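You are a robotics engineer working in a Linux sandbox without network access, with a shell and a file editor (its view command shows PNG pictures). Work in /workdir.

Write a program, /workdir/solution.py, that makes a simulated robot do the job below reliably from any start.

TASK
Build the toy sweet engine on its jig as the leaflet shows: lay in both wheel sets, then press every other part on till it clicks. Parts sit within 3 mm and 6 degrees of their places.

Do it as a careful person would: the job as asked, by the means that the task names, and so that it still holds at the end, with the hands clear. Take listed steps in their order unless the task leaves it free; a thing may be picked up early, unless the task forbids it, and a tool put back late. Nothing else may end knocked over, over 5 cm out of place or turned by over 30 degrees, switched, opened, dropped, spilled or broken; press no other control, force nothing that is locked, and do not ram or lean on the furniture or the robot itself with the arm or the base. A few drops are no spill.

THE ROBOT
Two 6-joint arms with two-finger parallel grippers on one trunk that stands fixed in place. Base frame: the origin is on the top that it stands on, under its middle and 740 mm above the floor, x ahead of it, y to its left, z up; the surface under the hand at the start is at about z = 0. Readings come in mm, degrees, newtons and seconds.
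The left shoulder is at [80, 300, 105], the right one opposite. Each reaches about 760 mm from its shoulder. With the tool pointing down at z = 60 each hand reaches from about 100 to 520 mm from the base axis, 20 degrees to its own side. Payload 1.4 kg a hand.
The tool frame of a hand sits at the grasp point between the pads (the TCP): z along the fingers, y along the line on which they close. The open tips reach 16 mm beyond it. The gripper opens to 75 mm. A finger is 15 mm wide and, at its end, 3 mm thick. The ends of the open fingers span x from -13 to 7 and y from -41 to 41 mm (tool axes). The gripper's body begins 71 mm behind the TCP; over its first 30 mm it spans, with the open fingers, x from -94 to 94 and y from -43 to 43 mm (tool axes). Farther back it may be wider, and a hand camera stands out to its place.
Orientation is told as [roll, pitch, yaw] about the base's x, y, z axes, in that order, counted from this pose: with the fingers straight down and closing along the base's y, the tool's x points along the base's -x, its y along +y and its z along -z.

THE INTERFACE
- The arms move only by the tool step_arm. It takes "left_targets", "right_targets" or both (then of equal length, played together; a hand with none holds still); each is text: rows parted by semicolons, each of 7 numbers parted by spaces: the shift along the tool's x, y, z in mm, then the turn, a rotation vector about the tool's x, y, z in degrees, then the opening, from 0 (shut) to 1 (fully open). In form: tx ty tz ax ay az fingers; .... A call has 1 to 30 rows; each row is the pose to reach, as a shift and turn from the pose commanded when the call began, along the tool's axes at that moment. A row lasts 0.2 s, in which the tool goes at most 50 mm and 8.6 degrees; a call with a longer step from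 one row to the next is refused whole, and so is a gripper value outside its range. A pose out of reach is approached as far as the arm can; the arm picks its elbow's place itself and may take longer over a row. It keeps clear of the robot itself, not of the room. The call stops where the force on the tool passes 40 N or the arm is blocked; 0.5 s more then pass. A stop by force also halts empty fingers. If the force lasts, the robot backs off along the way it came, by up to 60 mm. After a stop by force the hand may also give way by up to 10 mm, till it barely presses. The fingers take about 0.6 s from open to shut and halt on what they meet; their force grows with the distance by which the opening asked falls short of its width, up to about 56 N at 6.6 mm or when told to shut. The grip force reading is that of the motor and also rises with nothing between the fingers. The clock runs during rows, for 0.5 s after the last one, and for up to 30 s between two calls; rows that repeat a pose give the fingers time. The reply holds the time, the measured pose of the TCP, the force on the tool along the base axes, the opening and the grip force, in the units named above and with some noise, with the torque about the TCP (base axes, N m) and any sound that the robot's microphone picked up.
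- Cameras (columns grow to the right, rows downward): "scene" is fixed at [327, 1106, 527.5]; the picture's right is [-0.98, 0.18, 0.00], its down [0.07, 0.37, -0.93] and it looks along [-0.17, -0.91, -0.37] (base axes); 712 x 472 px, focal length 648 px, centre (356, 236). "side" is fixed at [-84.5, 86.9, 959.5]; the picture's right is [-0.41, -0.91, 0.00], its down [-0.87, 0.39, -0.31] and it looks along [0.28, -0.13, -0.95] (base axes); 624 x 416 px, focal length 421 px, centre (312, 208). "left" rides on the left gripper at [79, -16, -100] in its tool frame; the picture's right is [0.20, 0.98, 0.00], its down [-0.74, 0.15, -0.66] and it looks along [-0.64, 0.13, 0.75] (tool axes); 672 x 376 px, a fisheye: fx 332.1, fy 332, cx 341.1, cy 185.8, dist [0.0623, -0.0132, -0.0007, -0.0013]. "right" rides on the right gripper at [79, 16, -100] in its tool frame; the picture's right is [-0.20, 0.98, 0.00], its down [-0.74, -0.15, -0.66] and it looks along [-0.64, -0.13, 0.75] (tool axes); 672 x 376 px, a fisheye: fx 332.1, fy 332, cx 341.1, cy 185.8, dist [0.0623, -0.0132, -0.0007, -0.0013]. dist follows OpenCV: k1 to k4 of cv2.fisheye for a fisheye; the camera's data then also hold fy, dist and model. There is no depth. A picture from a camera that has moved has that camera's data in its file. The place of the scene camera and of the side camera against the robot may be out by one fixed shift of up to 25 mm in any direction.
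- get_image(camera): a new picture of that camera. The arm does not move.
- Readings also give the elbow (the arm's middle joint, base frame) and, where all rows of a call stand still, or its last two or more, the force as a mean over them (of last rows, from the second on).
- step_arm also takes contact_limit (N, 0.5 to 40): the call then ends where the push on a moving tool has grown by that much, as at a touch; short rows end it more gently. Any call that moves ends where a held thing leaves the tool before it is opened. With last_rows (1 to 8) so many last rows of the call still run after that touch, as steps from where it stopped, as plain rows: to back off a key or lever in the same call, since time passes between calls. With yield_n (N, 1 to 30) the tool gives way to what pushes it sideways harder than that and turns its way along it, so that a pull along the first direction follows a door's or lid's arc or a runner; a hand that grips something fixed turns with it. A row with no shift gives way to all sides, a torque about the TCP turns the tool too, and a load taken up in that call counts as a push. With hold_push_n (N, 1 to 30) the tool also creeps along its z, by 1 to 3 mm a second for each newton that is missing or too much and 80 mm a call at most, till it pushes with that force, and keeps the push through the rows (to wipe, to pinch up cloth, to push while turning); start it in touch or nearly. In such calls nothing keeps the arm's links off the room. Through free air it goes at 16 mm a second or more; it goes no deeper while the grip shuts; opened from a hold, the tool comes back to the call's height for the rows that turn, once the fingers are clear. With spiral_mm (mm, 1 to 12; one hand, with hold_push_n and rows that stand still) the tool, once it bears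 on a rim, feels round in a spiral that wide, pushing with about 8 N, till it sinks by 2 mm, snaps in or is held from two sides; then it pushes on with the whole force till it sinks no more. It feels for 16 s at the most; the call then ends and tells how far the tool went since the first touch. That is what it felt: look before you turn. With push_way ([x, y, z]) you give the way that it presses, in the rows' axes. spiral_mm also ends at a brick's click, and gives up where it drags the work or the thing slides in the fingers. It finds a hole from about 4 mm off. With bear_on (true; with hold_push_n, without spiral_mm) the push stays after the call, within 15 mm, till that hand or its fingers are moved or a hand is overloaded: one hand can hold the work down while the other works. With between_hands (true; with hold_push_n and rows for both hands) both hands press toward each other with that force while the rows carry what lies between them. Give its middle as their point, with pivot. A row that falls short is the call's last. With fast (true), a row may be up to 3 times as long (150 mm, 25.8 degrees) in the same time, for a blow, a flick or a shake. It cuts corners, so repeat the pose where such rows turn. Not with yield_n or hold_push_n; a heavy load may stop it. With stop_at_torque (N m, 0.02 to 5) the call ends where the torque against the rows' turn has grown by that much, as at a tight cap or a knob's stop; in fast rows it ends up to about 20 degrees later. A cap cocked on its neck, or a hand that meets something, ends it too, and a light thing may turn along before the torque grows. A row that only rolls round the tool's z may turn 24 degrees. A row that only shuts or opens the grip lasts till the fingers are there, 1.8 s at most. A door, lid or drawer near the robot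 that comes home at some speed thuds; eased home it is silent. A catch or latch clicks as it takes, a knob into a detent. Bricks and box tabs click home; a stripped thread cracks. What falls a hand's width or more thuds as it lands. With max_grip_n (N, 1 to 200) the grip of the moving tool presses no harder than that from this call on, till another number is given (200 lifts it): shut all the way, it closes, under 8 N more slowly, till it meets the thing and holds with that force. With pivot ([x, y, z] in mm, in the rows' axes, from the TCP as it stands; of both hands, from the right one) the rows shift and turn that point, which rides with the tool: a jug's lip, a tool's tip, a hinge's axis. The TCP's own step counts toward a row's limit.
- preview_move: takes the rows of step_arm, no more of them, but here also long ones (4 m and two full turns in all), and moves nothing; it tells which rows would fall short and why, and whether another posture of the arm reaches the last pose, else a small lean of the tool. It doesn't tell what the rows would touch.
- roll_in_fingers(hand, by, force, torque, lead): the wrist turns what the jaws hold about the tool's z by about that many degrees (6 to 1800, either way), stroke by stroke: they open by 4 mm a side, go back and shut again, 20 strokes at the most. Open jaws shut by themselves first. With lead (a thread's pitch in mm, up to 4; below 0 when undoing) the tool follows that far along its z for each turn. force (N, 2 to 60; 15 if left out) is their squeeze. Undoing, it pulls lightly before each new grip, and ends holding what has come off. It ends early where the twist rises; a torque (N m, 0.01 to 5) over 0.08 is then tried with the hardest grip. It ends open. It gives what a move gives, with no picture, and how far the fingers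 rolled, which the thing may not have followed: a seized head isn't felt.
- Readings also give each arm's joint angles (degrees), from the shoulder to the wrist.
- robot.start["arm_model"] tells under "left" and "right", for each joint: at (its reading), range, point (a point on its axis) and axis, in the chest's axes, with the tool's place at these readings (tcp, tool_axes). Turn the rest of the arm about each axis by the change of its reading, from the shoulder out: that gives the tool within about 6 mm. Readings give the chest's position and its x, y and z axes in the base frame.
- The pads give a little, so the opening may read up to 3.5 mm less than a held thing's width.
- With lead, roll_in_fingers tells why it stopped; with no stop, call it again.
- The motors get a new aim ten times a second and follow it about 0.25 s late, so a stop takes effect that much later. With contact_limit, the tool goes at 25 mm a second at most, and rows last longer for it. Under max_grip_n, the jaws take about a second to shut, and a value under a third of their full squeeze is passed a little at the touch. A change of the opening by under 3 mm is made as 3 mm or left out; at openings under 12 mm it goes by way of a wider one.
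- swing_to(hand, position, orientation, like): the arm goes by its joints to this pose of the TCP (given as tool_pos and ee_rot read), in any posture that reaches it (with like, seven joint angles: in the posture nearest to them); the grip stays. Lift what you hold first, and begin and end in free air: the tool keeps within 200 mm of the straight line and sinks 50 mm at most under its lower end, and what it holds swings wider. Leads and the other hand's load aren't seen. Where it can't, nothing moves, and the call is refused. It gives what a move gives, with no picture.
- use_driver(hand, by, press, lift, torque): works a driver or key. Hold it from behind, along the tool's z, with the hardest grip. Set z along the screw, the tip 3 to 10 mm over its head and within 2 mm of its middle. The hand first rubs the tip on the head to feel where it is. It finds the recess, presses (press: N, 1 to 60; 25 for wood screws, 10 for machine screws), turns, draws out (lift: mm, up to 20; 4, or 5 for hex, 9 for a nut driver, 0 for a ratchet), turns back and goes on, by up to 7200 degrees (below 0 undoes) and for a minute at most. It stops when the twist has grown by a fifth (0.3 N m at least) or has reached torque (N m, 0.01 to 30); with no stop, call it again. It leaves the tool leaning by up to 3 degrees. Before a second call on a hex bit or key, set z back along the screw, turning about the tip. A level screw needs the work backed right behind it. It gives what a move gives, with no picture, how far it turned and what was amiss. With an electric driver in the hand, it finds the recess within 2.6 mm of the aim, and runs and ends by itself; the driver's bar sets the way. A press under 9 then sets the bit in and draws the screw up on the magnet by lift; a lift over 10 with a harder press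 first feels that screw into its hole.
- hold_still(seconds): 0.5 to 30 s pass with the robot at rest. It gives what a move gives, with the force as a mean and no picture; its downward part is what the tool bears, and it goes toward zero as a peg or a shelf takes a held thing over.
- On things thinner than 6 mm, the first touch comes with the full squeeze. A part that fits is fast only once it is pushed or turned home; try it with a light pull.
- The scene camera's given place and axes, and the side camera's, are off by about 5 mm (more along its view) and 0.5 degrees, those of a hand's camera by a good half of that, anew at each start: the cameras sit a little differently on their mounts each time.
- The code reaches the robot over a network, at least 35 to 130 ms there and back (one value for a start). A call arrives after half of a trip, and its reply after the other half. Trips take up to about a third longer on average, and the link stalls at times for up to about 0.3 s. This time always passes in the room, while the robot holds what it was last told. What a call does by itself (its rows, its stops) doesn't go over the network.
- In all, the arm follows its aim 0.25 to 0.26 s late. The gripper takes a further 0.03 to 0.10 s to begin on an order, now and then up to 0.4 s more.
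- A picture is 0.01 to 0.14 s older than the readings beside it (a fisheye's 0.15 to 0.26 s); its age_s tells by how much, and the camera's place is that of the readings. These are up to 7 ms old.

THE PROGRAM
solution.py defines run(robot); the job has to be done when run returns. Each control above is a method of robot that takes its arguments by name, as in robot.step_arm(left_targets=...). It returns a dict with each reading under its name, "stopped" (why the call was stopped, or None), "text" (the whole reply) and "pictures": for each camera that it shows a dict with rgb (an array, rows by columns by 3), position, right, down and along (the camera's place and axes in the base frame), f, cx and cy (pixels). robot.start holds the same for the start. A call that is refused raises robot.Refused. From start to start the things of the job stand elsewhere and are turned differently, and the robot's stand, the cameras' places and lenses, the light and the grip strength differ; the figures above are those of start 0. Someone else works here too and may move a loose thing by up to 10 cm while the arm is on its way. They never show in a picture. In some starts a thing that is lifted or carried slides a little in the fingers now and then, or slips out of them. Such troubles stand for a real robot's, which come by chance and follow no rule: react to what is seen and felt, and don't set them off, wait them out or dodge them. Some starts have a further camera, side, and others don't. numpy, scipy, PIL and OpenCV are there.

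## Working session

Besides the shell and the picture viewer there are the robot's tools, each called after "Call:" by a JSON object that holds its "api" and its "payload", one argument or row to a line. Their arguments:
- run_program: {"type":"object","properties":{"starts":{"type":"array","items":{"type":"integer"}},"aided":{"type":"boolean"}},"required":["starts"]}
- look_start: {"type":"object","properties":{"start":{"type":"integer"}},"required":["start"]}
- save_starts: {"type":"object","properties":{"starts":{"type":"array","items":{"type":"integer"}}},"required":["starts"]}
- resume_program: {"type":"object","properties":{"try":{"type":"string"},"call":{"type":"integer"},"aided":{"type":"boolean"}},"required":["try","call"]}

Start 0 reads:
time_s: 0.0
left_tool_pos: [397.8, 292.7, 112.6]
left_ee_rot: [-0.9, 0.7, 0.2]
left_force: [-0.6, -0.4, -0.6]
left_ft_torque: [0.01, 0.04, 0.01]
left_finger_gap: 75.0
left_gripper_force: 0.1
left_joint angles: [0.7, 25.2, 0.0, 76.6, 78.8, 89.1, 0.9]
left_elbow: [193.0, 298.0, 344.0]
right_tool_pos: [397.9, -293.4, 121.1]
right_ee_rot: [0.8, 1.1, -0.3]
right_force: [-0.6, -0.2, -1.1]
right_ft_torque: [0.02, -0.03, -0.01]
right_finger_gap: 75.0
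right_gripper_force: 0.1
right_joint angles: [0.6, 25.8, 0.0, 73.8, 81.4, 89.2, 0.9]
right_elbow: [195.0, -298.9, 343.0]
chest position: [0.1, -0.1, 105.0]
chest axes: [[1.0, 0.0, 0.0], [0.0, 1.0, 0.0], [0.0, 0.0, 1.0]]
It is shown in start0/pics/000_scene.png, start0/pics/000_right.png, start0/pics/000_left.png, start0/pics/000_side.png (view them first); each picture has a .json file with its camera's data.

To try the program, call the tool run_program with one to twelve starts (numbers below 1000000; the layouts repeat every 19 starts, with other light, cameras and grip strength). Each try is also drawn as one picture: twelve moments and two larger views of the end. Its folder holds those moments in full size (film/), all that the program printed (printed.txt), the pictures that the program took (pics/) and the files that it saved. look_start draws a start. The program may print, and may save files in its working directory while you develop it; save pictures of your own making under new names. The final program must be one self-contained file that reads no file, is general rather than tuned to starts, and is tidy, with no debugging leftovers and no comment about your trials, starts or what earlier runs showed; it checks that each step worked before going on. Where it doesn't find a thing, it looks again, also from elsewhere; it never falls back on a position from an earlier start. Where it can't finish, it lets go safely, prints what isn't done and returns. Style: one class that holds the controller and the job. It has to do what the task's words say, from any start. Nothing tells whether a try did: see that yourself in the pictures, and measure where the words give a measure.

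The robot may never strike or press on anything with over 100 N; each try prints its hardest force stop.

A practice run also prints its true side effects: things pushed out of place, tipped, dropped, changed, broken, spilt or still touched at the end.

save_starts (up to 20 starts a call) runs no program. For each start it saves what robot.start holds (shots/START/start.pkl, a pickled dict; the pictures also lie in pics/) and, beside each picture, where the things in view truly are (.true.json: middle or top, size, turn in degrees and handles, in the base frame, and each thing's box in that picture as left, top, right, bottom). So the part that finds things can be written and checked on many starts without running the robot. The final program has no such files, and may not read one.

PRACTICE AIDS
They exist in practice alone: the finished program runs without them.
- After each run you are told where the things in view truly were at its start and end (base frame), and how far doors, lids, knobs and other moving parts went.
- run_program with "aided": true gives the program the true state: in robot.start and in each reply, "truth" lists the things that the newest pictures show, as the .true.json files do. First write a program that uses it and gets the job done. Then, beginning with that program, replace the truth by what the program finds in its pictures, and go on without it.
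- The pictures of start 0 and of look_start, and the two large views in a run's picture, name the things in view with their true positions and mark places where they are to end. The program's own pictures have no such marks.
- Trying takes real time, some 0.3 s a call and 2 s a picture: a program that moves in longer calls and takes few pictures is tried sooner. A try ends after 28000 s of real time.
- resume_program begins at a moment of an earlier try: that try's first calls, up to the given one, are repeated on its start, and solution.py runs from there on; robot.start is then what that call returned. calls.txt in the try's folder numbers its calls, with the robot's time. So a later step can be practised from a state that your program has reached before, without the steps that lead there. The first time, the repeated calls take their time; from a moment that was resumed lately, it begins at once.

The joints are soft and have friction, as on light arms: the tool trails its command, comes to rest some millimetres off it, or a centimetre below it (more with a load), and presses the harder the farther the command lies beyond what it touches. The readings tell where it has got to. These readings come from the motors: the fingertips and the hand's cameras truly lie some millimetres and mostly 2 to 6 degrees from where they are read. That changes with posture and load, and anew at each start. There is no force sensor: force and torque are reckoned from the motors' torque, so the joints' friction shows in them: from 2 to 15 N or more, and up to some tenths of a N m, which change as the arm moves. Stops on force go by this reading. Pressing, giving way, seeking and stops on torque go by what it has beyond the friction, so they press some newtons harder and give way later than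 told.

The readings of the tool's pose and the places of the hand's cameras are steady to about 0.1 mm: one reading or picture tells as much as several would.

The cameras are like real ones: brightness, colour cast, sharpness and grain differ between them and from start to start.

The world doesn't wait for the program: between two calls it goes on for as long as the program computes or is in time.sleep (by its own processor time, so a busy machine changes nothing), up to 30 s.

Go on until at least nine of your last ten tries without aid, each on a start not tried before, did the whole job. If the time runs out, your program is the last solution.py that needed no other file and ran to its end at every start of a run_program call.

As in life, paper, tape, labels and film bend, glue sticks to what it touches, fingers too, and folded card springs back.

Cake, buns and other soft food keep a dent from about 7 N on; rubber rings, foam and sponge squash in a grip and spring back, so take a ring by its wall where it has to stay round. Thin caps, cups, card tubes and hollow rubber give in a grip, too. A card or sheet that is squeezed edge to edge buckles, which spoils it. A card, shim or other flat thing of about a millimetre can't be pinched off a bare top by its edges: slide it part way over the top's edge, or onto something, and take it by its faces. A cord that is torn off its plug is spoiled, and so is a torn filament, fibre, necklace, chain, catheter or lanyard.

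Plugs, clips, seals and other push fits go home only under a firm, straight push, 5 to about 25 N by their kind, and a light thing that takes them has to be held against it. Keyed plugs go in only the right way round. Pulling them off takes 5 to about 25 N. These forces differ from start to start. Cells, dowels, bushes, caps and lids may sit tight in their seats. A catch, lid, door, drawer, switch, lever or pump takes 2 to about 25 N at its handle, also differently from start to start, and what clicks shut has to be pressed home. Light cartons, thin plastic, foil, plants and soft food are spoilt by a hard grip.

```bash
cd /workdir; ls -laR . | head -50; cat start0/pics/*.json; nproc; free -g; python3 -c "import cv2, scipy, numpy; print(cv2.__version__, scipy.__version__, numpy.__version__)"
```

```text
.:
total 16
drwxr-xr-x  4 agent agent 4096 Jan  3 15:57 .
drwxr-xr-x 22 root  root  4096 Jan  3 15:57 ..
drwxr-xr-x  2 agent agent 4096 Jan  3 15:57 pics
drwxr-xr-x  3 agent agent 4096 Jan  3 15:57 start0

./pics:
total 8
drwxr-xr-x 2 agent agent 4096 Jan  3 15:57 .
drwxr-xr-x 4 agent agent 4096 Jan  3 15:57 ..

./start0:
total 12
drwxr-xr-x 3 agent agent 4096 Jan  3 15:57 .
drwxr-xr-x 4 agent agent 4096 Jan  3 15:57 ..
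drwxr-xr-x 2 agent agent 4096 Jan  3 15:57 pics

./start0/pics:
total 1504
drwxr-xr-x 2 agent agent   4096 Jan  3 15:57 .
drwxr-xr-x 3 agent agent   4096 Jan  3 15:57 ..
-rw-r--r-- 1 agent agent    274 Jan  1  1970 000_left.json
-rw-r--r-- 1 agent agent 334972 Jan  1  1970 000_left.png
-rw-r--r-- 1 agent agent    274 Jan  1  1970 000_right.json
-rw-r--r-- 1 agent agent 370799 Jan  1  1970 000_right.png
-rw-r--r-- 1 agent agent    194 Jan  1  1970 000_scene.json
-rw-r--r-- 1 agent agent 441502 Jan  1  1970 000_scene.png
-rw-r--r-- 1 agent agent    193 Jan  1  1970 000_side.json
-rw-r--r-- 1 agent agent 360733 Jan  1  1970 000_side.png
{"position": [321.7, 277.5, 213.1], "right": [-0.2079, 0.9781, -0.0106], "down": [0.7458, 0.1655, 0.6452], "along": [0.6329, 0.1263, -0.7639], "f": 332.1, "cx": 341.1, "cy": 185.8, "fy": 332.0, "dist": [0.0623, -0.0132, -0.0007, -0.0013], "model": "fisheye", "age_s": 0.257}{"position": [320.7, -277.5, 222.9], "right": [0.2076, 0.9782, 0.0103], "down": [0.7511, -0.1661, 0.639], "along": [0.6267, -0.1249, -0.7691], "f": 332.1, "cx": 341.1, "cy": 185.8, "fy": 332.0, "dist": [0.0623, -0.0132, -0.0007, -0.0013], "model": "fisheye", "age_s": 0.179}{"position": [327.0, 1106.0, 527.5], "right": [-0.9832, 0.1824, 0.0], "down": [0.068, 0.3662, -0.928], "along": [-0.1693, -0.9125, -0.3725], "f": 648.4, "cx": 356.0, "cy": 236.0, "age_s": 0.088}{"position": [-84.5, 86.9, 959.5], "right": [-0.4073, -0.9133, 0.0], "down": [-0.8683, 0.3873, -0.31], "along": [0.2831, -0.1263, -0.9508], "f": 420.6, "cx": 312.0, "cy": 208.0, "age_s": 0.097}2
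               total        used        free      shared  buff/cache   available
Mem:               3           0           3           0           0           3
Swap:              0           0           0
4.12.0 1.16.1 2.3.5
```

View /workdir/start0/pics/000_scene.png

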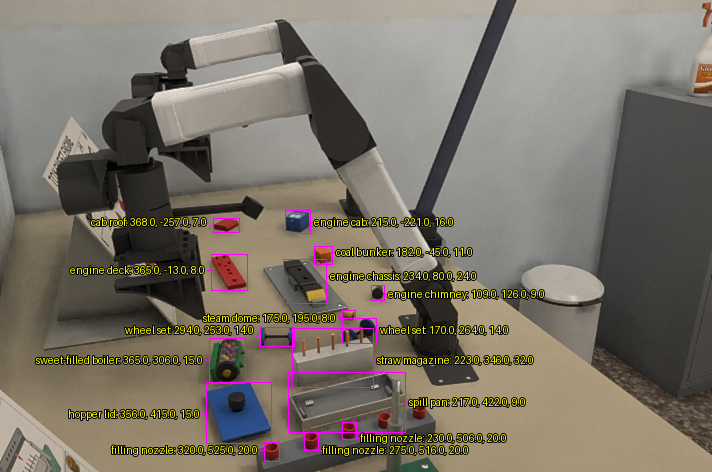

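View /workdir/start0/pics/000_side.png

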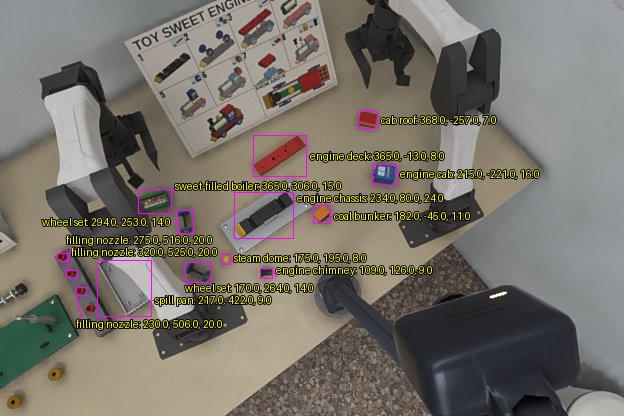

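View /workdir/start0/pics/000_left.png

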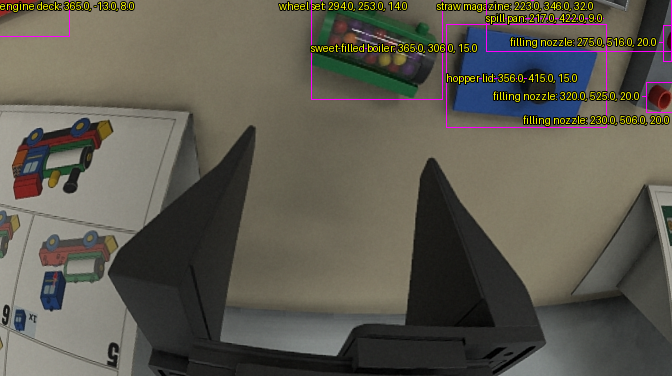

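View /workdir/start0/pics/000_right.png

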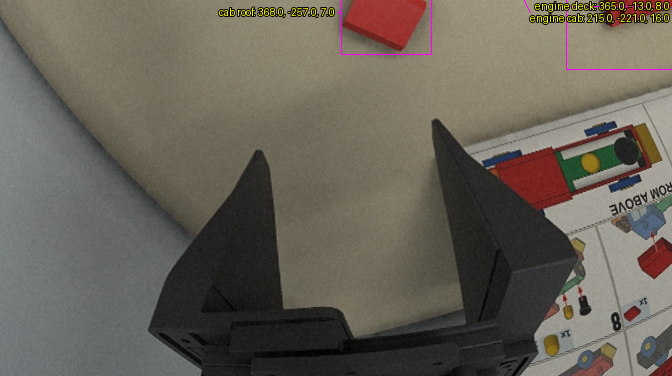

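Call:
{"api": "save_starts", "payload": {
  "starts": [0,1,2,3,4,5,6,7,8,9,10,11,12,13,14,15,16,17,18]
}}

```text
shots/0: start.pkl, pics/000_scene.true.json, pics/000_right.true.json, pics/000_left.true.json, pics/000_side.true.json
shots/1: start.pkl, pics/000_scene.true.json, pics/000_right.true.json, pics/000_left.true.json, pics/000_side.true.json
shots/2: start.pkl, pics/000_scene.true.json, pics/000_right.true.json, pics/000_left.true.json, pics/000_side.true.json
shots/3: start.pkl, pics/000_scene.true.json, pics/000_right.true.json, pics/000_left.true.json, pics/000_side.true.json
shots/4: start.pkl, pics/000_scene.true.json, pics/000_right.true.json, pics/000_left.true.json, pics/000_side.true.json
shots/5: start.pkl, pics/000_scene.true.json, pics/000_right.true.json, pics/000_left.true.json, pics/000_side.true.json
shots/6: start.pkl, pics/000_scene.true.json, pics/000_right.true.json, pics/000_left.true.json, pics/000_side.true.json
shots/7: start.pkl, pics/000_scene.true.json, pics/000_right.true.json, pics/000_left.true.json, pics/000_side.true.json
shots/8: start.pkl, pics/000_scene.true.json, pics/000_right.true.json, pics/000_left.true.json, pics/000_side.true.json
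shots/9: start.pkl, pics/000_scene.true.json, pics/000_right.true.json, pics/000_left.true.json, pics/000_side.true.json
shots/10: start.pkl, pics/000_scene.true.json, pics/000_right.true.json, pics/000_left.true.json, pics/000_side.true.json
shots/11: start.pkl, pics/000_scene.true.json, pics/000_right.true.json, pics/000_left.true.json, pics/000_side.true.json
shots/12: start.pkl, pics/000_scene.true.json, pics/000_right.true.json, pics/000_left.true.json, pics/000_side.true.json
shots/13: start.pkl, pics/000_scene.true.json, pics/000_right.true.json, pics/000_left.true.json, pics/000_side.true.json
shots/14: start.pkl, pics/000_scene.true.json, pics/000_right.true.json, pics/000_left.true.json, pics/000_side.true.json
shots/15: start.pkl, pics/000_scene.true.json, pics/000_right.true.json, pics/000_left.true.json, pics/000_side.true.json
shots/16: start.pkl, pics/000_scene.true.json, pics/000_right.true.json, pics/000_left.true.json, pics/000_side.true.json
shots/17: start.pkl, pics/000_scene.true.json, pics/000_right.true.json, pics/000_left.true.json, pics/000_side.true.json
shots/18: start.pkl, pics/000_scene.true.json, pics/000_right.true.json, pics/000_left.true.json, pics/000_side.true.json
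```

```bash
cd /workdir; ls shots/*/pics | head -60; cat shots/0/pics/000_side.true.json; echo; python3 -c "
import pickle
d=pickle.load(open('shots/0/start.pkl','rb'))
for k,v in d.items():
    if k=='pictures':
        for c,p in v.items(): print(c,{a:(b if a!='rgb' else b.shape) for a,b in p.items()})
    else: print(k,':',v)
"
```

```text
shots/0/pics:
000_left.json
000_left.png
000_left.true.json
000_right.json
000_right.png
000_right.true.json
000_scene.json
000_scene.png
000_scene.true.json
000_side.json
000_side.png
000_side.true.json

shots/1/pics:
000_left.json
000_left.png
000_left.true.json
000_right.json
000_right.png
000_right.true.json
000_scene.json
000_scene.png
000_scene.true.json
000_side.json
000_side.png
000_side.true.json

shots/10/pics:
000_left.json
000_left.png
000_left.true.json
000_right.json
000_right.png
000_right.true.json
000_scene.json
000_scene.png
000_scene.true.json
000_side.json
000_side.png
000_side.true.json

shots/11/pics:
000_left.json
000_left.png
000_left.true.json
000_right.json
000_right.png
000_right.true.json
000_scene.json
000_scene.png
000_scene.true.json
000_side.json
000_side.png
000_side.true.json

shots/12/pics:
000_left.json
000_left.png
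000_left.true.json
{"time_s": 0.0, "things": [{"name": "wheel set", "centre": [170.0, 264.0, 14.0], "size": [28.0, 49.0, 28.0], "yaw": -50.0, "tilt": 11, "foot_top_z": [-3.0, 30.0], "box": [185, 262, 211, 282]}, {"name": "wheel set", "centre": [294.0, 253.0, 14.0], "size": [28.0, 49.0, 28.0], "yaw": -99.0, "tilt": 11, "foot_top_z": [-3.0, 30.0], "box": [177, 210, 193, 233]}, {"name": "engine deck", "centre": [365.0, -13.0, 8.0], "size": [136.0, 34.0, 15.0], "yaw": -77.0, "tilt": 0, "foot_top_z": [0.0, 15.0], "box": [253, 135, 306, 176]}, {"name": "sweet-filled boiler", "centre": [365.0, 306.0, 15.0], "size": [70.0, 30.0, 45.0], "yaw": -95.0, "tilt": 80, "foot_top_z": [-4.0, 34.0], "box": [138, 189, 171, 213]}, {"name": "engine cab", "centre": [215.0, -221.0, 16.0], "size": [36.0, 32.0, 52.0], "yaw": 148.0, "tilt": 90, "foot_top_z": [0.0, 32.0], "box": [372, 164, 396, 185]}, {"name": "cab roof", "centre": [368.0, -257.0, 7.0], "size": [43.0, 38.0, 13.0], "yaw": 53.0, "tilt": 0, "foot_top_z": [0.0, 13.0], "box": [358, 111, 377, 128]}, {"name": "coal bunker", "centre": [182.0, -45.0, 11.0], "size": [21.0, 32.0, 26.0], "yaw": -162.0, "tilt": 90, "foot_top_z": [0.0, 21.0], "box": [313, 205, 330, 223]}, {"name": "engine chimney", "centre": [109.0, 126.0, 9.0], "size": [21.0, 21.0, 27.0], "yaw": -109.0, "tilt": 81, "foot_top_z": [-3.0, 21.0], "box": [260, 268, 272, 278]}, {"name": "steam dome", "centre": [175.0, 195.0, 8.0], "size": [15.0, 15.0, 19.0], "yaw": -46.0, "tilt": 90, "foot_top_z": [0.0, 15.0], "box": [222, 254, 230, 264]}, {"name": "hopper lid", "centre": [356.0, 415.0, 15.0], "size": [105.0, 59.0, 30.0], "yaw": -78.0, "tilt": 0, "foot_top_z": [0.0, 30.0]}, {"name": "straw magazine", "centre": [223.0, 346.0, 32.0], "size": [112.0, 24.0, 64.0], "yaw": 12.0, "tilt": 0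, "foot_top_z": [0.0, 64.0]}, {"name": "spill pan", "centre": [217.0, 422.0, 9.0], "size": [140.0, 56.0, 18.0], "yaw": 12.0, "tilt": 0, "foot_top_z": [0.0, 18.0], "box": [97, 260, 151, 316]}, {"name": "filling nozzle", "centre": [320.0, 525.0, 20.0], "size": [16.0, 16.0, 32.0], "yaw": -78.0, "tilt": 0, "foot_top_z": [4.0, 36.0], "box": [57, 253, 67, 261]}, {"name": "filling nozzle", "centre": [275.0, 516.0, 20.0], "size": [16.0, 16.0, 32.0], "yaw": -78.0, "tilt": 0, "foot_top_z": [4.0, 36.0], "box": [66, 270, 77, 278]}, {"name": "filling nozzle", "centre": [230.0, 506.0, 20.0], "size": [16.0, 16.0, 32.0], "yaw": -78.0, "tilt": 0, "foot_top_z": [4.0, 36.0], "box": [76, 287, 86, 295]}, {"name": "engine chassis", "centre": [234.0, 80.0, 24.0], "size": [146.0, 30.0, 20.0], "yaw": -78.0, "tilt": 0, "foot_top_z": [14.0, 34.0], "box": [234, 192, 293, 238]}]}
stopped : None
text : time_s: 0.0
left_tool_pos: [397.8, 292.7, 112.6]
left_ee_rot: [-0.9, 0.7, 0.2]
left_force: [-0.6, -0.4, -0.6]
left_ft_torque: [0.01, 0.04, 0.01]
left_finger_gap: 75.0
left_gripper_force: 0.1
left_joint angles: [0.7, 25.2, 0.0, 76.6, 78.8, 89.1, 0.9]
left_elbow: [193.0, 298.0, 344.0]
right_tool_pos: [397.9, -293.4, 121.1]
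right_ee_rot: [0.8, 1.1, -0.3]
right_force: [-0.6, -0.2, -1.1]
right_ft_torque: [0.02, -0.03, -0.01]
right_finger_gap: 75.0
right_gripper_force: 0.1
right_joint angles: [0.6, 25.8, 0.0, 73.8, 81.4, 89.2, 0.9]
right_elbow: [195.0, -298.9, 343.0]
chest position: [0.1, -0.1, 105.0]
chest axes: [[1.0, 0.0, 0.0], [0.0, 1.0, 0.0], [0.0, 0.0, 1.0]]
time_s : 0.0
left_tool_pos : [397.8, 292.7, 112.6]
left_ee_rot : [-0.9, 0.7, 0.2]
left_force : [-0.6, -0.4, -0.6]
left_ft_torque : [0.01, 0.04, 0.01]
left_finger_gap : 75.0
left_gripper_force : 0.1
left_joint angles : [0.7, 25.2, 0.0, 76.6, 78.8, 89.1, 0.9]
left_elbow : [193.0, 298.0, 344.0]
right_tool_pos : [397.9, -293.4, 121.1]
right_ee_rot : [0.8, 1.1, -0.3]
right_force : [-0.6, -0.2, -1.1]
right_ft_torque : [0.02, -0.03, -0.01]
right_finger_gap : 75.0
right_gripper_force : 0.1
right_joint angles : [0.6, 25.8, 0.0, 73.8, 81.4, 89.2, 0.9]
right_elbow : [195.0, -298.9, 343.0]
chest position : [0.1, -0.1, 105.0]
chest axes : [[1.0, 0.0, 0.0], [0.0, 1.0, 0.0], [0.0, 0.0, 1.0]]
scene {'position': array([ 327. , 1106. ,  527.5]), 'right': array([-0.9832,  0.1824,  0.    ]), 'down': array([ 0.068 ,  0.3662, -0.928 ]), 'along': array([-0.1693, -0.9125, -0.3725]), 'f': 648.4, 'cx': 356.0, 'cy': 236.0, 'age_s': 0.088, 'rgb': (472, 712, 3)}
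right {'position': array([ 320.7, -277.5,  222.9]), 'right': array([0.2076, 0.9782, 0.0103]), 'down': array([ 0.7511, -0.1661,  0.639 ]), 'along': array([ 0.6267, -0.1249, -0.7691]), 'f': 332.1, 'cx': 341.1, 'cy': 185.8, 'fy': 332.0, 'dist': array([ 0.0623, -0.0132, -0.0007, -0.0013]), 'model': 'fisheye', 'age_s': 0.179, 'rgb': (376, 672, 3)}
left {'position': array([321.7, 277.5, 213.1]), 'right': array([-0.2079,  0.9781, -0.0106]), 'down': array([0.7458, 0.1655, 0.6452]), 'along': array([ 0.6329,  0.1263, -0.7639]), 'f': 332.1, 'cx': 341.1, 'cy': 185.8, 'fy': 332.0, 'dist': array([ 0.0623, -0.0132, -0.0007, -0.0013]), 'model': 'fisheye', 'age_s': 0.257, 'rgb': (376, 672, 3)}
side {'position': array([-84.5,  86.9, 959.5]), 'right': array([-0.4073, -0.9133,  0.    ]), 'down': array([-0.8683,  0.3873, -0.31  ]), 'along': array([ 0.2831, -0.1263, -0.9508]), 'f': 420.6, 'cx': 312.0, 'cy': 208.0, 'age_s': 0.097, 'rgb': (416, 624, 3)}
arm_model : {'left': {'at': [0.69, 25.23, 0.0, 76.59, 78.84, 89.13, 0.94], 'range': [[-148.0, 173.0], [-88.0, 118.0], [0.0, 0.0], [2.0, 175.0], [-88.0, 88.0], [2.0, 178.0], [-118.0, 118.0]], 'point': [[60.0, 300.0, -40.9], [80.0, 299.7, 0.0], [80.0, 299.7, 0.0], [192.5, 298.4, 238.9], [444.6, 295.3, 247.4], [483.2, 294.9, 173.0], [443.3, 294.9, 138.1]], 'axis': [[0.0, 0.0, -1.0], [0.012, 0.9999, 0.0], [0.0, 0.0, 0.0], [0.012, 0.9999, 0.0], [0.012, 0.9999, 0.0], [0.9999, -0.012, -0.0115], [0.0117, 0.015, 0.9998]], 'slides': [False, False, False, False, False, False, False], 'tcp': [397.8, 292.7, 7.7], 'tool_axes': [[-0.9999, -0.0043, 0.0118], [-0.0045, 0.9999, -0.015], [-0.0117, -0.015, -0.9998]]}, 'right': {'at': [0.6, 25.83, 0.0, 73.84, 81.43, 89.23, 0.89], 'range': [[-148.0, 173.0], [-88.0, 118.0], [0.0, 0.0], [2.0, 175.0], [-88.0, 88.0], [2.0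, 178.0], [-118.0, 118.0]], 'point': [[60.0, -300.0, -40.9], [80.0, -299.8, 0.0], [80.0, -299.8, 0.0], [195.0, -298.6, 237.7], [446.6, -296.0, 255.6], [484.7, -295.6, 180.9], [444.5, -295.5, 146.3]], 'axis': [[0.0, 0.0, 1.0], [-0.0104, 0.9999, 0.0], [0.0, 0.0, 0.0], [-0.0104, 0.9999, 0.0], [-0.0104, 0.9999, 0.0], [-0.9998, -0.0104, 0.0194], [-0.0195, 0.0132, -0.9997]], 'slides': [False, False, False, False, False, False, False], 'tcp': [397.9, -293.6, 16.2], 'tool_axes': [[-0.9998, 0.0051, 0.0196], [0.0054, 0.9999, 0.0131], [-0.0195, 0.0132, -0.9997]]}}
```

```bash
cd /workdir; mkdir -p tmp; cat > tmp/mont.py <<'E'
import sys, cv2, numpy as np
def mont(files, out, cols=2, scale=1.0, labels=None):
    ims=[cv2.imread(f) if isinstance(f,str) else f for f in files]
    h=max(i.shape[0] for i in ims); w=max(i.shape[1] for i in ims)
    rows=(len(ims)+cols-1)//cols
    M=np.zeros((rows*h,cols*w,3),np.uint8)
    for k,i in enumerate(ims):
        i=i.copy()
        t=labels[k] if labels else (files[k][-30:] if isinstance(files[k],str) else str(k))
        cv2.putText(i,t,(3,12),0,0.45,(0,255,255),1)
        M[k//cols*h:k//cols*h+i.shape[0],k%cols*w:k%cols*w+i.shape[1]]=i
    if scale!=1: M=cv2.resize(M,None,fx=scale,fy=scale,interpolation=cv2.INTER_CUBIC if scale>1 else cv2.INTER_AREA)
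    cv2.imwrite(out,M)
if __name__=='__main__':
    mont(sys.argv[4:],sys.argv[1],int(sys.argv[2]),float(sys.argv[3]))
E
python3 tmp/mont.py tmp/a.png 3 1 $(for i in 0 1 2 3 4 5 6 7 8; do echo shots/$i/pics/000_side.png; done)
python3 tmp/mont.py tmp/b.png 3 1 $(for i in 9 10 11 12 13 14 15 16 17 18; do echo shots/$i/pics/000_side.png; done)
python3 tmp/mont.py tmp/c.png 3 0.9 $(for i in 0 1 2 3 4 5 6 7 8; do echo shots/$i/pics/000_scene.png; done)
python3 - <<'E'
import json,glob
for s in range(19):
    seen={}
    for f in glob.glob(f'/workdir/shots/{s}/pics/*.true.json'):
        for t in json.load(open(f))['things']:
            seen[(t['name'],tuple(t['centre']))]=t
    print('--',s)
    oth=[]
    for (n,c),t in sorted(seen.items()):
        if n in('wheel set','engine deck','sweet-filled boiler','engine cab','cab roof','coal bunker','engine chimney','steam dome','engine chassis'):
            print('  ',n,[int(x) for x in c],[int(x) for x in t['size']],int(t['yaw']),t['tilt'])
        else: oth.append(n)
    print('  other',set(oth))
E
```

```text
-- 0
   cab roof [368, -257, 7] [43, 38, 13] 53 0
   coal bunker [182, -45, 11] [21, 32, 26] -162 90
   engine cab [215, -221, 16] [36, 32, 52] 148 90
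   engine chassis [234, 80, 24] [146, 30, 20] -78 0
   engine chimney [109, 126, 9] [21, 21, 27] -109 81
   engine deck [365, -13, 8] [136, 34, 15] -77 0
   steam dome [175, 195, 8] [15, 15, 19] -46 90
   sweet-filled boiler [365, 306, 15] [70, 30, 45] -95 80
   wheel set [170, 264, 14] [28, 49, 28] -50 11
   wheel set [294, 253, 14] [28, 49, 28] -99 11
  other {'filling nozzle', 'hopper lid', 'straw magazine', 'spill pan'}
-- 1
   cab roof [156, -66, 7] [43, 38, 13] -144 0
   coal bunker [278, -229, 11] [21, 32, 26] 41 90
   engine cab [99, 18, 16] [36, 32, 52] 70 90
   engine chimney [157, -159, 9] [21, 21, 27] -125 81
   engine deck [383, -88, 8] [136, 34, 15] -111 0
   steam dome [308, -155, 8] [15, 15, 19] -1 90
   sweet-filled boiler [480, -247, 15] [70, 30, 45] -145 80
   wheel set [122, 94, 14] [28, 49, 28] -59 11
   wheel set [376, 29, 14] [28, 49, 28] -114 11
  other {'spill pan', 'nozzle drying block', 'straw magazine', 'hopper lid', 'filling nozzle'}
-- 2
   cab roof [256, -206, 7] [43, 38, 13] -111 0
   coal bunker [397, 94, 11] [21, 32, 26] -174 90
   engine cab [170, -148, 16] [36, 32, 52] 80 90
   engine chimney [163, 97, 9] [21, 21, 27] -116 81
   engine deck [389, -10, 8] [136, 34, 15] -75 0
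   steam dome [291, -149, 8] [15, 15, 19] 0 90
   sweet-filled boiler [385, -175, 15] [70, 30, 45] 121 80
   wheel set [159, 190, 14] [28, 49, 28] -93 11
   wheel set [285, 221, 14] [28, 49, 28] -91 11
  other {'spill pan', 'nozzle drying block', 'straw magazine', 'hopper lid', 'filling nozzle'}
-- 3
   cab roof [182, -191, 7] [43, 38, 13] 62 0
   coal bunker [99, 37, 11] [21, 32, 26] 167 90
   engine cab [269, -139, 16] [36, 32, 52] 114 90
   engine chimney [215, -326, 9] [21, 21, 27] 21 81
   engine deck [360, -50, 8] [136, 34, 15] 64 0
   steam dome [388, 169, 8] [15, 15, 19] -13 90
   sweet-filled boiler [321, -327, 15] [70, 30, 45] 11 80
   wheel set [134, 138, 14] [28, 49, 28] -122 11
   wheel set [253, 185, 14] [28, 49, 28] -113 11
  other {'spill pan', 'nozzle drying block', 'straw magazine', 'hopper lid', 'filling nozzle'}
-- 4
   cab roof [68, -487, 7] [43, 38, 13] 89 0
   coal bunker [238, -406, 11] [21, 32, 26] -96 90
   engine cab [330, -224, 16] [36, 32, 52] -173 90
   engine chimney [327, -357, 9] [21, 21, 27] -131 81
   engine deck [248, -500, 8] [136, 34, 15] 166 0
   steam dome [291, -320, 8] [15, 15, 19] -86 90
   sweet-filled boiler [170, -347, 15] [70, 30, 45] 23 80
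   wheel set [110, -101, 14] [28, 49, 28] -119 11
   wheel set [275, 2, 14] [28, 49, 28] -129 11
  other {'filling nozzle', 'powder stirrer', 'nozzle drying block'}
-- 5
   cab roof [127, -169, 7] [43, 38, 13] 139 0
   coal bunker [376, 56, 11] [21, 32, 26] 82 90
   engine cab [249, -253, 16] [36, 32, 52] 16 90
   engine chimney [276, -141, 9] [21, 21, 27] 60 81
   engine deck [417, -98, 8] [136, 34, 15] 92 0
   steam dome [404, 211, 8] [15, 15, 19] -127 90
   sweet-filled boiler [283, -83, 15] [70, 30, 45] -17 101
   wheel set [139, 111, 14] [28, 49, 28] -118 11
   wheel set [218, 205, 14] [28, 49, 28] -65 11
  other {'spill pan', 'nozzle drying block', 'straw magazine', 'hopper lid', 'filling nozzle'}
-- 6
   cab roof [109, 26, 7] [43, 38, 13] 131 0
   coal bunker [389, -285, 11] [21, 32, 26] -78 90
   engine cab [266, -113, 16] [36, 32, 52] 180 90
   engine chimney [122, -174, 9] [21, 21, 27] -112 81
   engine deck [379, 13, 8] [136, 34, 15] -72 0
   steam dome [408, 183, 8] [15, 15, 19] -125 90
   sweet-filled boiler [265, -194, 15] [70, 30, 45] 21 80
   wheel set [246, 221, 14] [28, 49, 28] -86 11
   wheel set [337, 123, 14] [28, 49, 28] -107 11
  other {'spill pan', 'nozzle drying block', 'straw magazine', 'hopper lid', 'filling nozzle'}
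-- 7
   cab roof [145, 10, 7] [43, 38, 13] 83 0
   coal bunker [261, -203, 11] [21, 32, 26] 121 90
   engine cab [357, 33, 16] [36, 32, 52] -92 90
   engine chassis [262, 112, 24] [146, 30, 20] -95 0
   engine chimney [325, 161, 9] [21, 21, 27] 70 81
   engine deck [296, -94, 8] [136, 34, 15] 96 0
   steam dome [150, 186, 8] [15, 15, 19] 175 90
   sweet-filled boiler [144, -99, 15] [70, 30, 45] 159 80
   wheel set [162, 235, 14] [28, 49, 28] -106 11
   wheel set [420, 258, 14] [28, 49, 28] -68 11
  other {'filling nozzle', 'hopper lid', 'straw magazine', 'spill pan'}
-- 8
   cab roof [391, -357, 7] [43, 38, 13] 131 0
   coal bunker [337, -121, 11] [21, 32, 26] -133 90
   engine cab [151, 122, 16] [36, 32, 52] -172 90
   engine chimney [232, -245, 9] [21, 21, 27] 121 81
   engine deck [108, -52, 8] [136, 34, 15] 109 0
   steam dome [121, -168, 8] [15, 15, 19] -65 90
   sweet-filled boiler [334, -243, 15] [70, 30, 45] 7 80
   wheel set [230, 135, 14] [28, 49, 28] -69 11
   wheel set [361, 44, 14] [28, 49, 28] -76 11
  other {'spill pan', 'nozzle drying block', 'straw magazine', 'hopper lid', 'filling nozzle'}
-- 9
   cab roof [377, -91, 7] [43, 38, 13] 81 0
   coal bunker [325, 89, 11] [21, 32, 26] 67 90
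   engine cab [164, -47, 16] [36, 32, 52] 123 90
   engine chimney [118, -147, 9] [21, 21, 27] -2 81
   engine deck [408, 28, 8] [136, 34, 15] 93 0
   steam dome [164, 123, 8] [15, 15, 19] -172 90
   sweet-filled boiler [249, -213, 15] [70, 30, 45] -133 80
   wheel set [221, 199, 14] [28, 49, 28] -82 11
   wheel set [311, 214, 14] [28, 49, 28] -108 11
  other {'spill pan', 'nozzle drying block', 'straw magazine', 'hopper lid', 'filling nozzle'}
-- 10
   cab roof [231, -377, 7] [43, 38, 13] -119 0
   coal bunker [408, -144, 11] [21, 32, 26] 94 90
   engine cab [254, -176, 16] [36, 32, 52] 52 90
   engine chimney [375, -52, 9] [21, 21, 27] 116 81
   engine deck [123, -108, 8] [136, 34, 15] -115 0
   steam dome [399, 206, 8] [15, 15, 19] -153 90
   sweet-filled boiler [332, -126, 15] [70, 30, 45] -178 80
   wheel set [315, 151, 14] [28, 49, 28] -68 11
   wheel set [339, 29, 14] [28, 49, 28] -75 11
  other {'spill pan', 'nozzle drying block', 'straw magazine', 'hopper lid', 'filling nozzle'}
-- 11
   cab roof [333, -258, 7] [43, 38, 13] 121 0
   coal bunker [257, -229, 11] [21, 32, 26] -50 90
   engine cab [104, 35, 16] [36, 32, 52] 74 90
   engine chimney [237, -336, 9] [21, 21, 27] 121 81
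   engine deck [271, -169, 8] [136, 34, 15] -4 0
   steam dome [137, -91, 8] [15, 15, 19] 72 90
   sweet-filled boiler [22, -123, 15] [70, 30, 45] 141 80
   wheel set [157, 149, 14] [28, 49, 28] -123 11
   wheel set [295, 178, 14] [28, 49, 28] -80 11
  other {'spill pan', 'nozzle drying block', 'straw magazine', 'hopper lid', 'filling nozzle'}
-- 12
   cab roof [84, -141, 7] [43, 38, 13] -146 0
   coal bunker [178, 166, 11] [21, 32, 26] -16 90
   engine cab [183, -193, 16] [36, 32, 52] -163 90
   engine chimney [302, 176, 9] [21, 21, 27] 11 81
   engine deck [326, -51, 8] [136, 34, 15] -65 0
   steam dome [372, 92, 8] [15, 15, 19] -88 90
   sweet-filled boiler [133, -54, 15] [70, 30, 45] 152 80
   wheel set [189, 221, 14] [28, 49, 28] -83 11
   wheel set [371, 170, 14] [28, 49, 28] -63 11
  other {'spill pan', 'nozzle drying block', 'straw magazine', 'hopper lid', 'filling nozzle'}
-- 13
   cab roof [198, -277, 7] [43, 38, 13] 177 0
   coal bunker [317, -316, 11] [21, 32, 26] 119 90
   engine cab [108, -454, 16] [36, 32, 52] -92 90
   engine chimney [391, -215, 9] [21, 21, 27] -67 81
   engine deck [329, 63, 8] [136, 34, 15] 9 0
   steam dome [139, -214, 8] [15, 15, 19] -37 90
   sweet-filled boiler [400, -415, 15] [70, 30, 45] -92 80
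   wheel set [139, -97, 14] [28, 49, 28] -62 11
   wheel set [193, -4, 14] [28, 49, 28] -48 11
  other {'filling nozzle', 'hopper lid', 'nozzle drying block', 'leaflet'}
-- 14
   cab roof [244, -229, 7] [43, 38, 13] 102 0
   coal bunker [51, -128, 11] [21, 32, 26] -11 90
   engine cab [241, -324, 16] [36, 32, 52] 164 90
   engine chimney [130, -165, 9] [21, 21, 27] 2 81
   engine deck [353, 52, 8] [136, 34, 15] 85 0
   steam dome [369, 189, 8] [15, 15, 19] 144 90
   sweet-filled boiler [110, -7, 15] [70, 30, 45] -52 80
   wheel set [127, 163, 14] [28, 49, 28] -85 11
   wheel set [266, 196, 14] [28, 49, 28] -72 11
  other {'spill pan', 'nozzle drying block', 'straw magazine', 'hopper lid', 'filling nozzle'}
-- 15
   cab roof [202, -19, 7] [43, 38, 13] -75 0
   coal bunker [363, 41, 11] [21, 32, 26] -97 90
   engine cab [358, -38, 16] [36, 32, 52] -143 90
   engine chassis [247, 152, 24] [146, 30, 20] -88 0
   engine chimney [155, -145, 9] [21, 21, 27] -42 81
   engine deck [108, 118, 8] [136, 34, 15] 171 0
   steam dome [292, -38, 8] [15, 15, 19] -127 90
   sweet-filled boiler [303, -115, 15] [70, 30, 45] -174 80
   wheel set [258, 286, 14] [28, 49, 28] -101 11
   wheel set [363, 189, 14] [28, 49, 28] -106 11
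  other {'spill pan', 'straw magazine', 'hopper lid', 'filling nozzle', 'leaflet'}
-- 16
   cab roof [120, -180, 7] [43, 38, 13] 49 0
   coal bunker [372, -137, 11] [21, 32, 26] -55 90
   engine cab [216, -150, 16] [36, 32, 52] -72 90
   engine chimney [320, -74, 9] [21, 21, 27] -46 81
   engine deck [388, 48, 8] [136, 34, 15] -86 0
   steam dome [270, 183, 8] [15, 15, 19] -96 90
   sweet-filled boiler [107, -48, 15] [70, 30, 45] -16 80
   wheel set [191, 198, 14] [28, 49, 28] -115 11
   wheel set [331, 191, 14] [28, 49, 28] -92 11
  other {'spill pan', 'nozzle drying block', 'straw magazine', 'hopper lid', 'filling nozzle'}
-- 17
   cab roof [277, -127, 7] [43, 38, 13] 13 0
   coal bunker [356, -146, 11] [21, 32, 26] -38 90
   engine cab [377, 78, 16] [36, 32, 52] 97 90
   engine chimney [304, -213, 9] [21, 21, 27] 140 81
   engine deck [318, 22, 8] [136, 34, 15] -89 0
   steam dome [309, 180, 8] [15, 15, 19] 6 90
   sweet-filled boiler [216, -295, 15] [70, 30, 45] 68 80
   wheel set [138, 144, 14] [28, 49, 28] -106 11
   wheel set [198, 249, 14] [28, 49, 28] -100 11
  other {'spill pan', 'nozzle drying block', 'straw magazine', 'hopper lid', 'filling nozzle'}
-- 18
   cab roof [328, -194, 7] [43, 38, 13] 12 0
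   coal bunker [396, 133, 11] [21, 32, 26] 171 90
   engine cab [181, -127, 16] [36, 32, 52] -24 90
   engine chimney [311, 88, 9] [21, 21, 27] 149 81
   engine deck [380, -36, 8] [136, 34, 15] 120 0
   steam dome [271, -232, 8] [15, 15, 19] -159 90
   sweet-filled boiler [116, 55, 15] [70, 30, 45] 9 80
   wheel set [121, 161, 14] [28, 49, 28] -74 11
   wheel set [275, 197, 14] [28, 49, 28] -86 11
  other {'spill pan', 'nozzle drying block', 'straw magazine', 'hopper lid', 'filling nozzle'}
```

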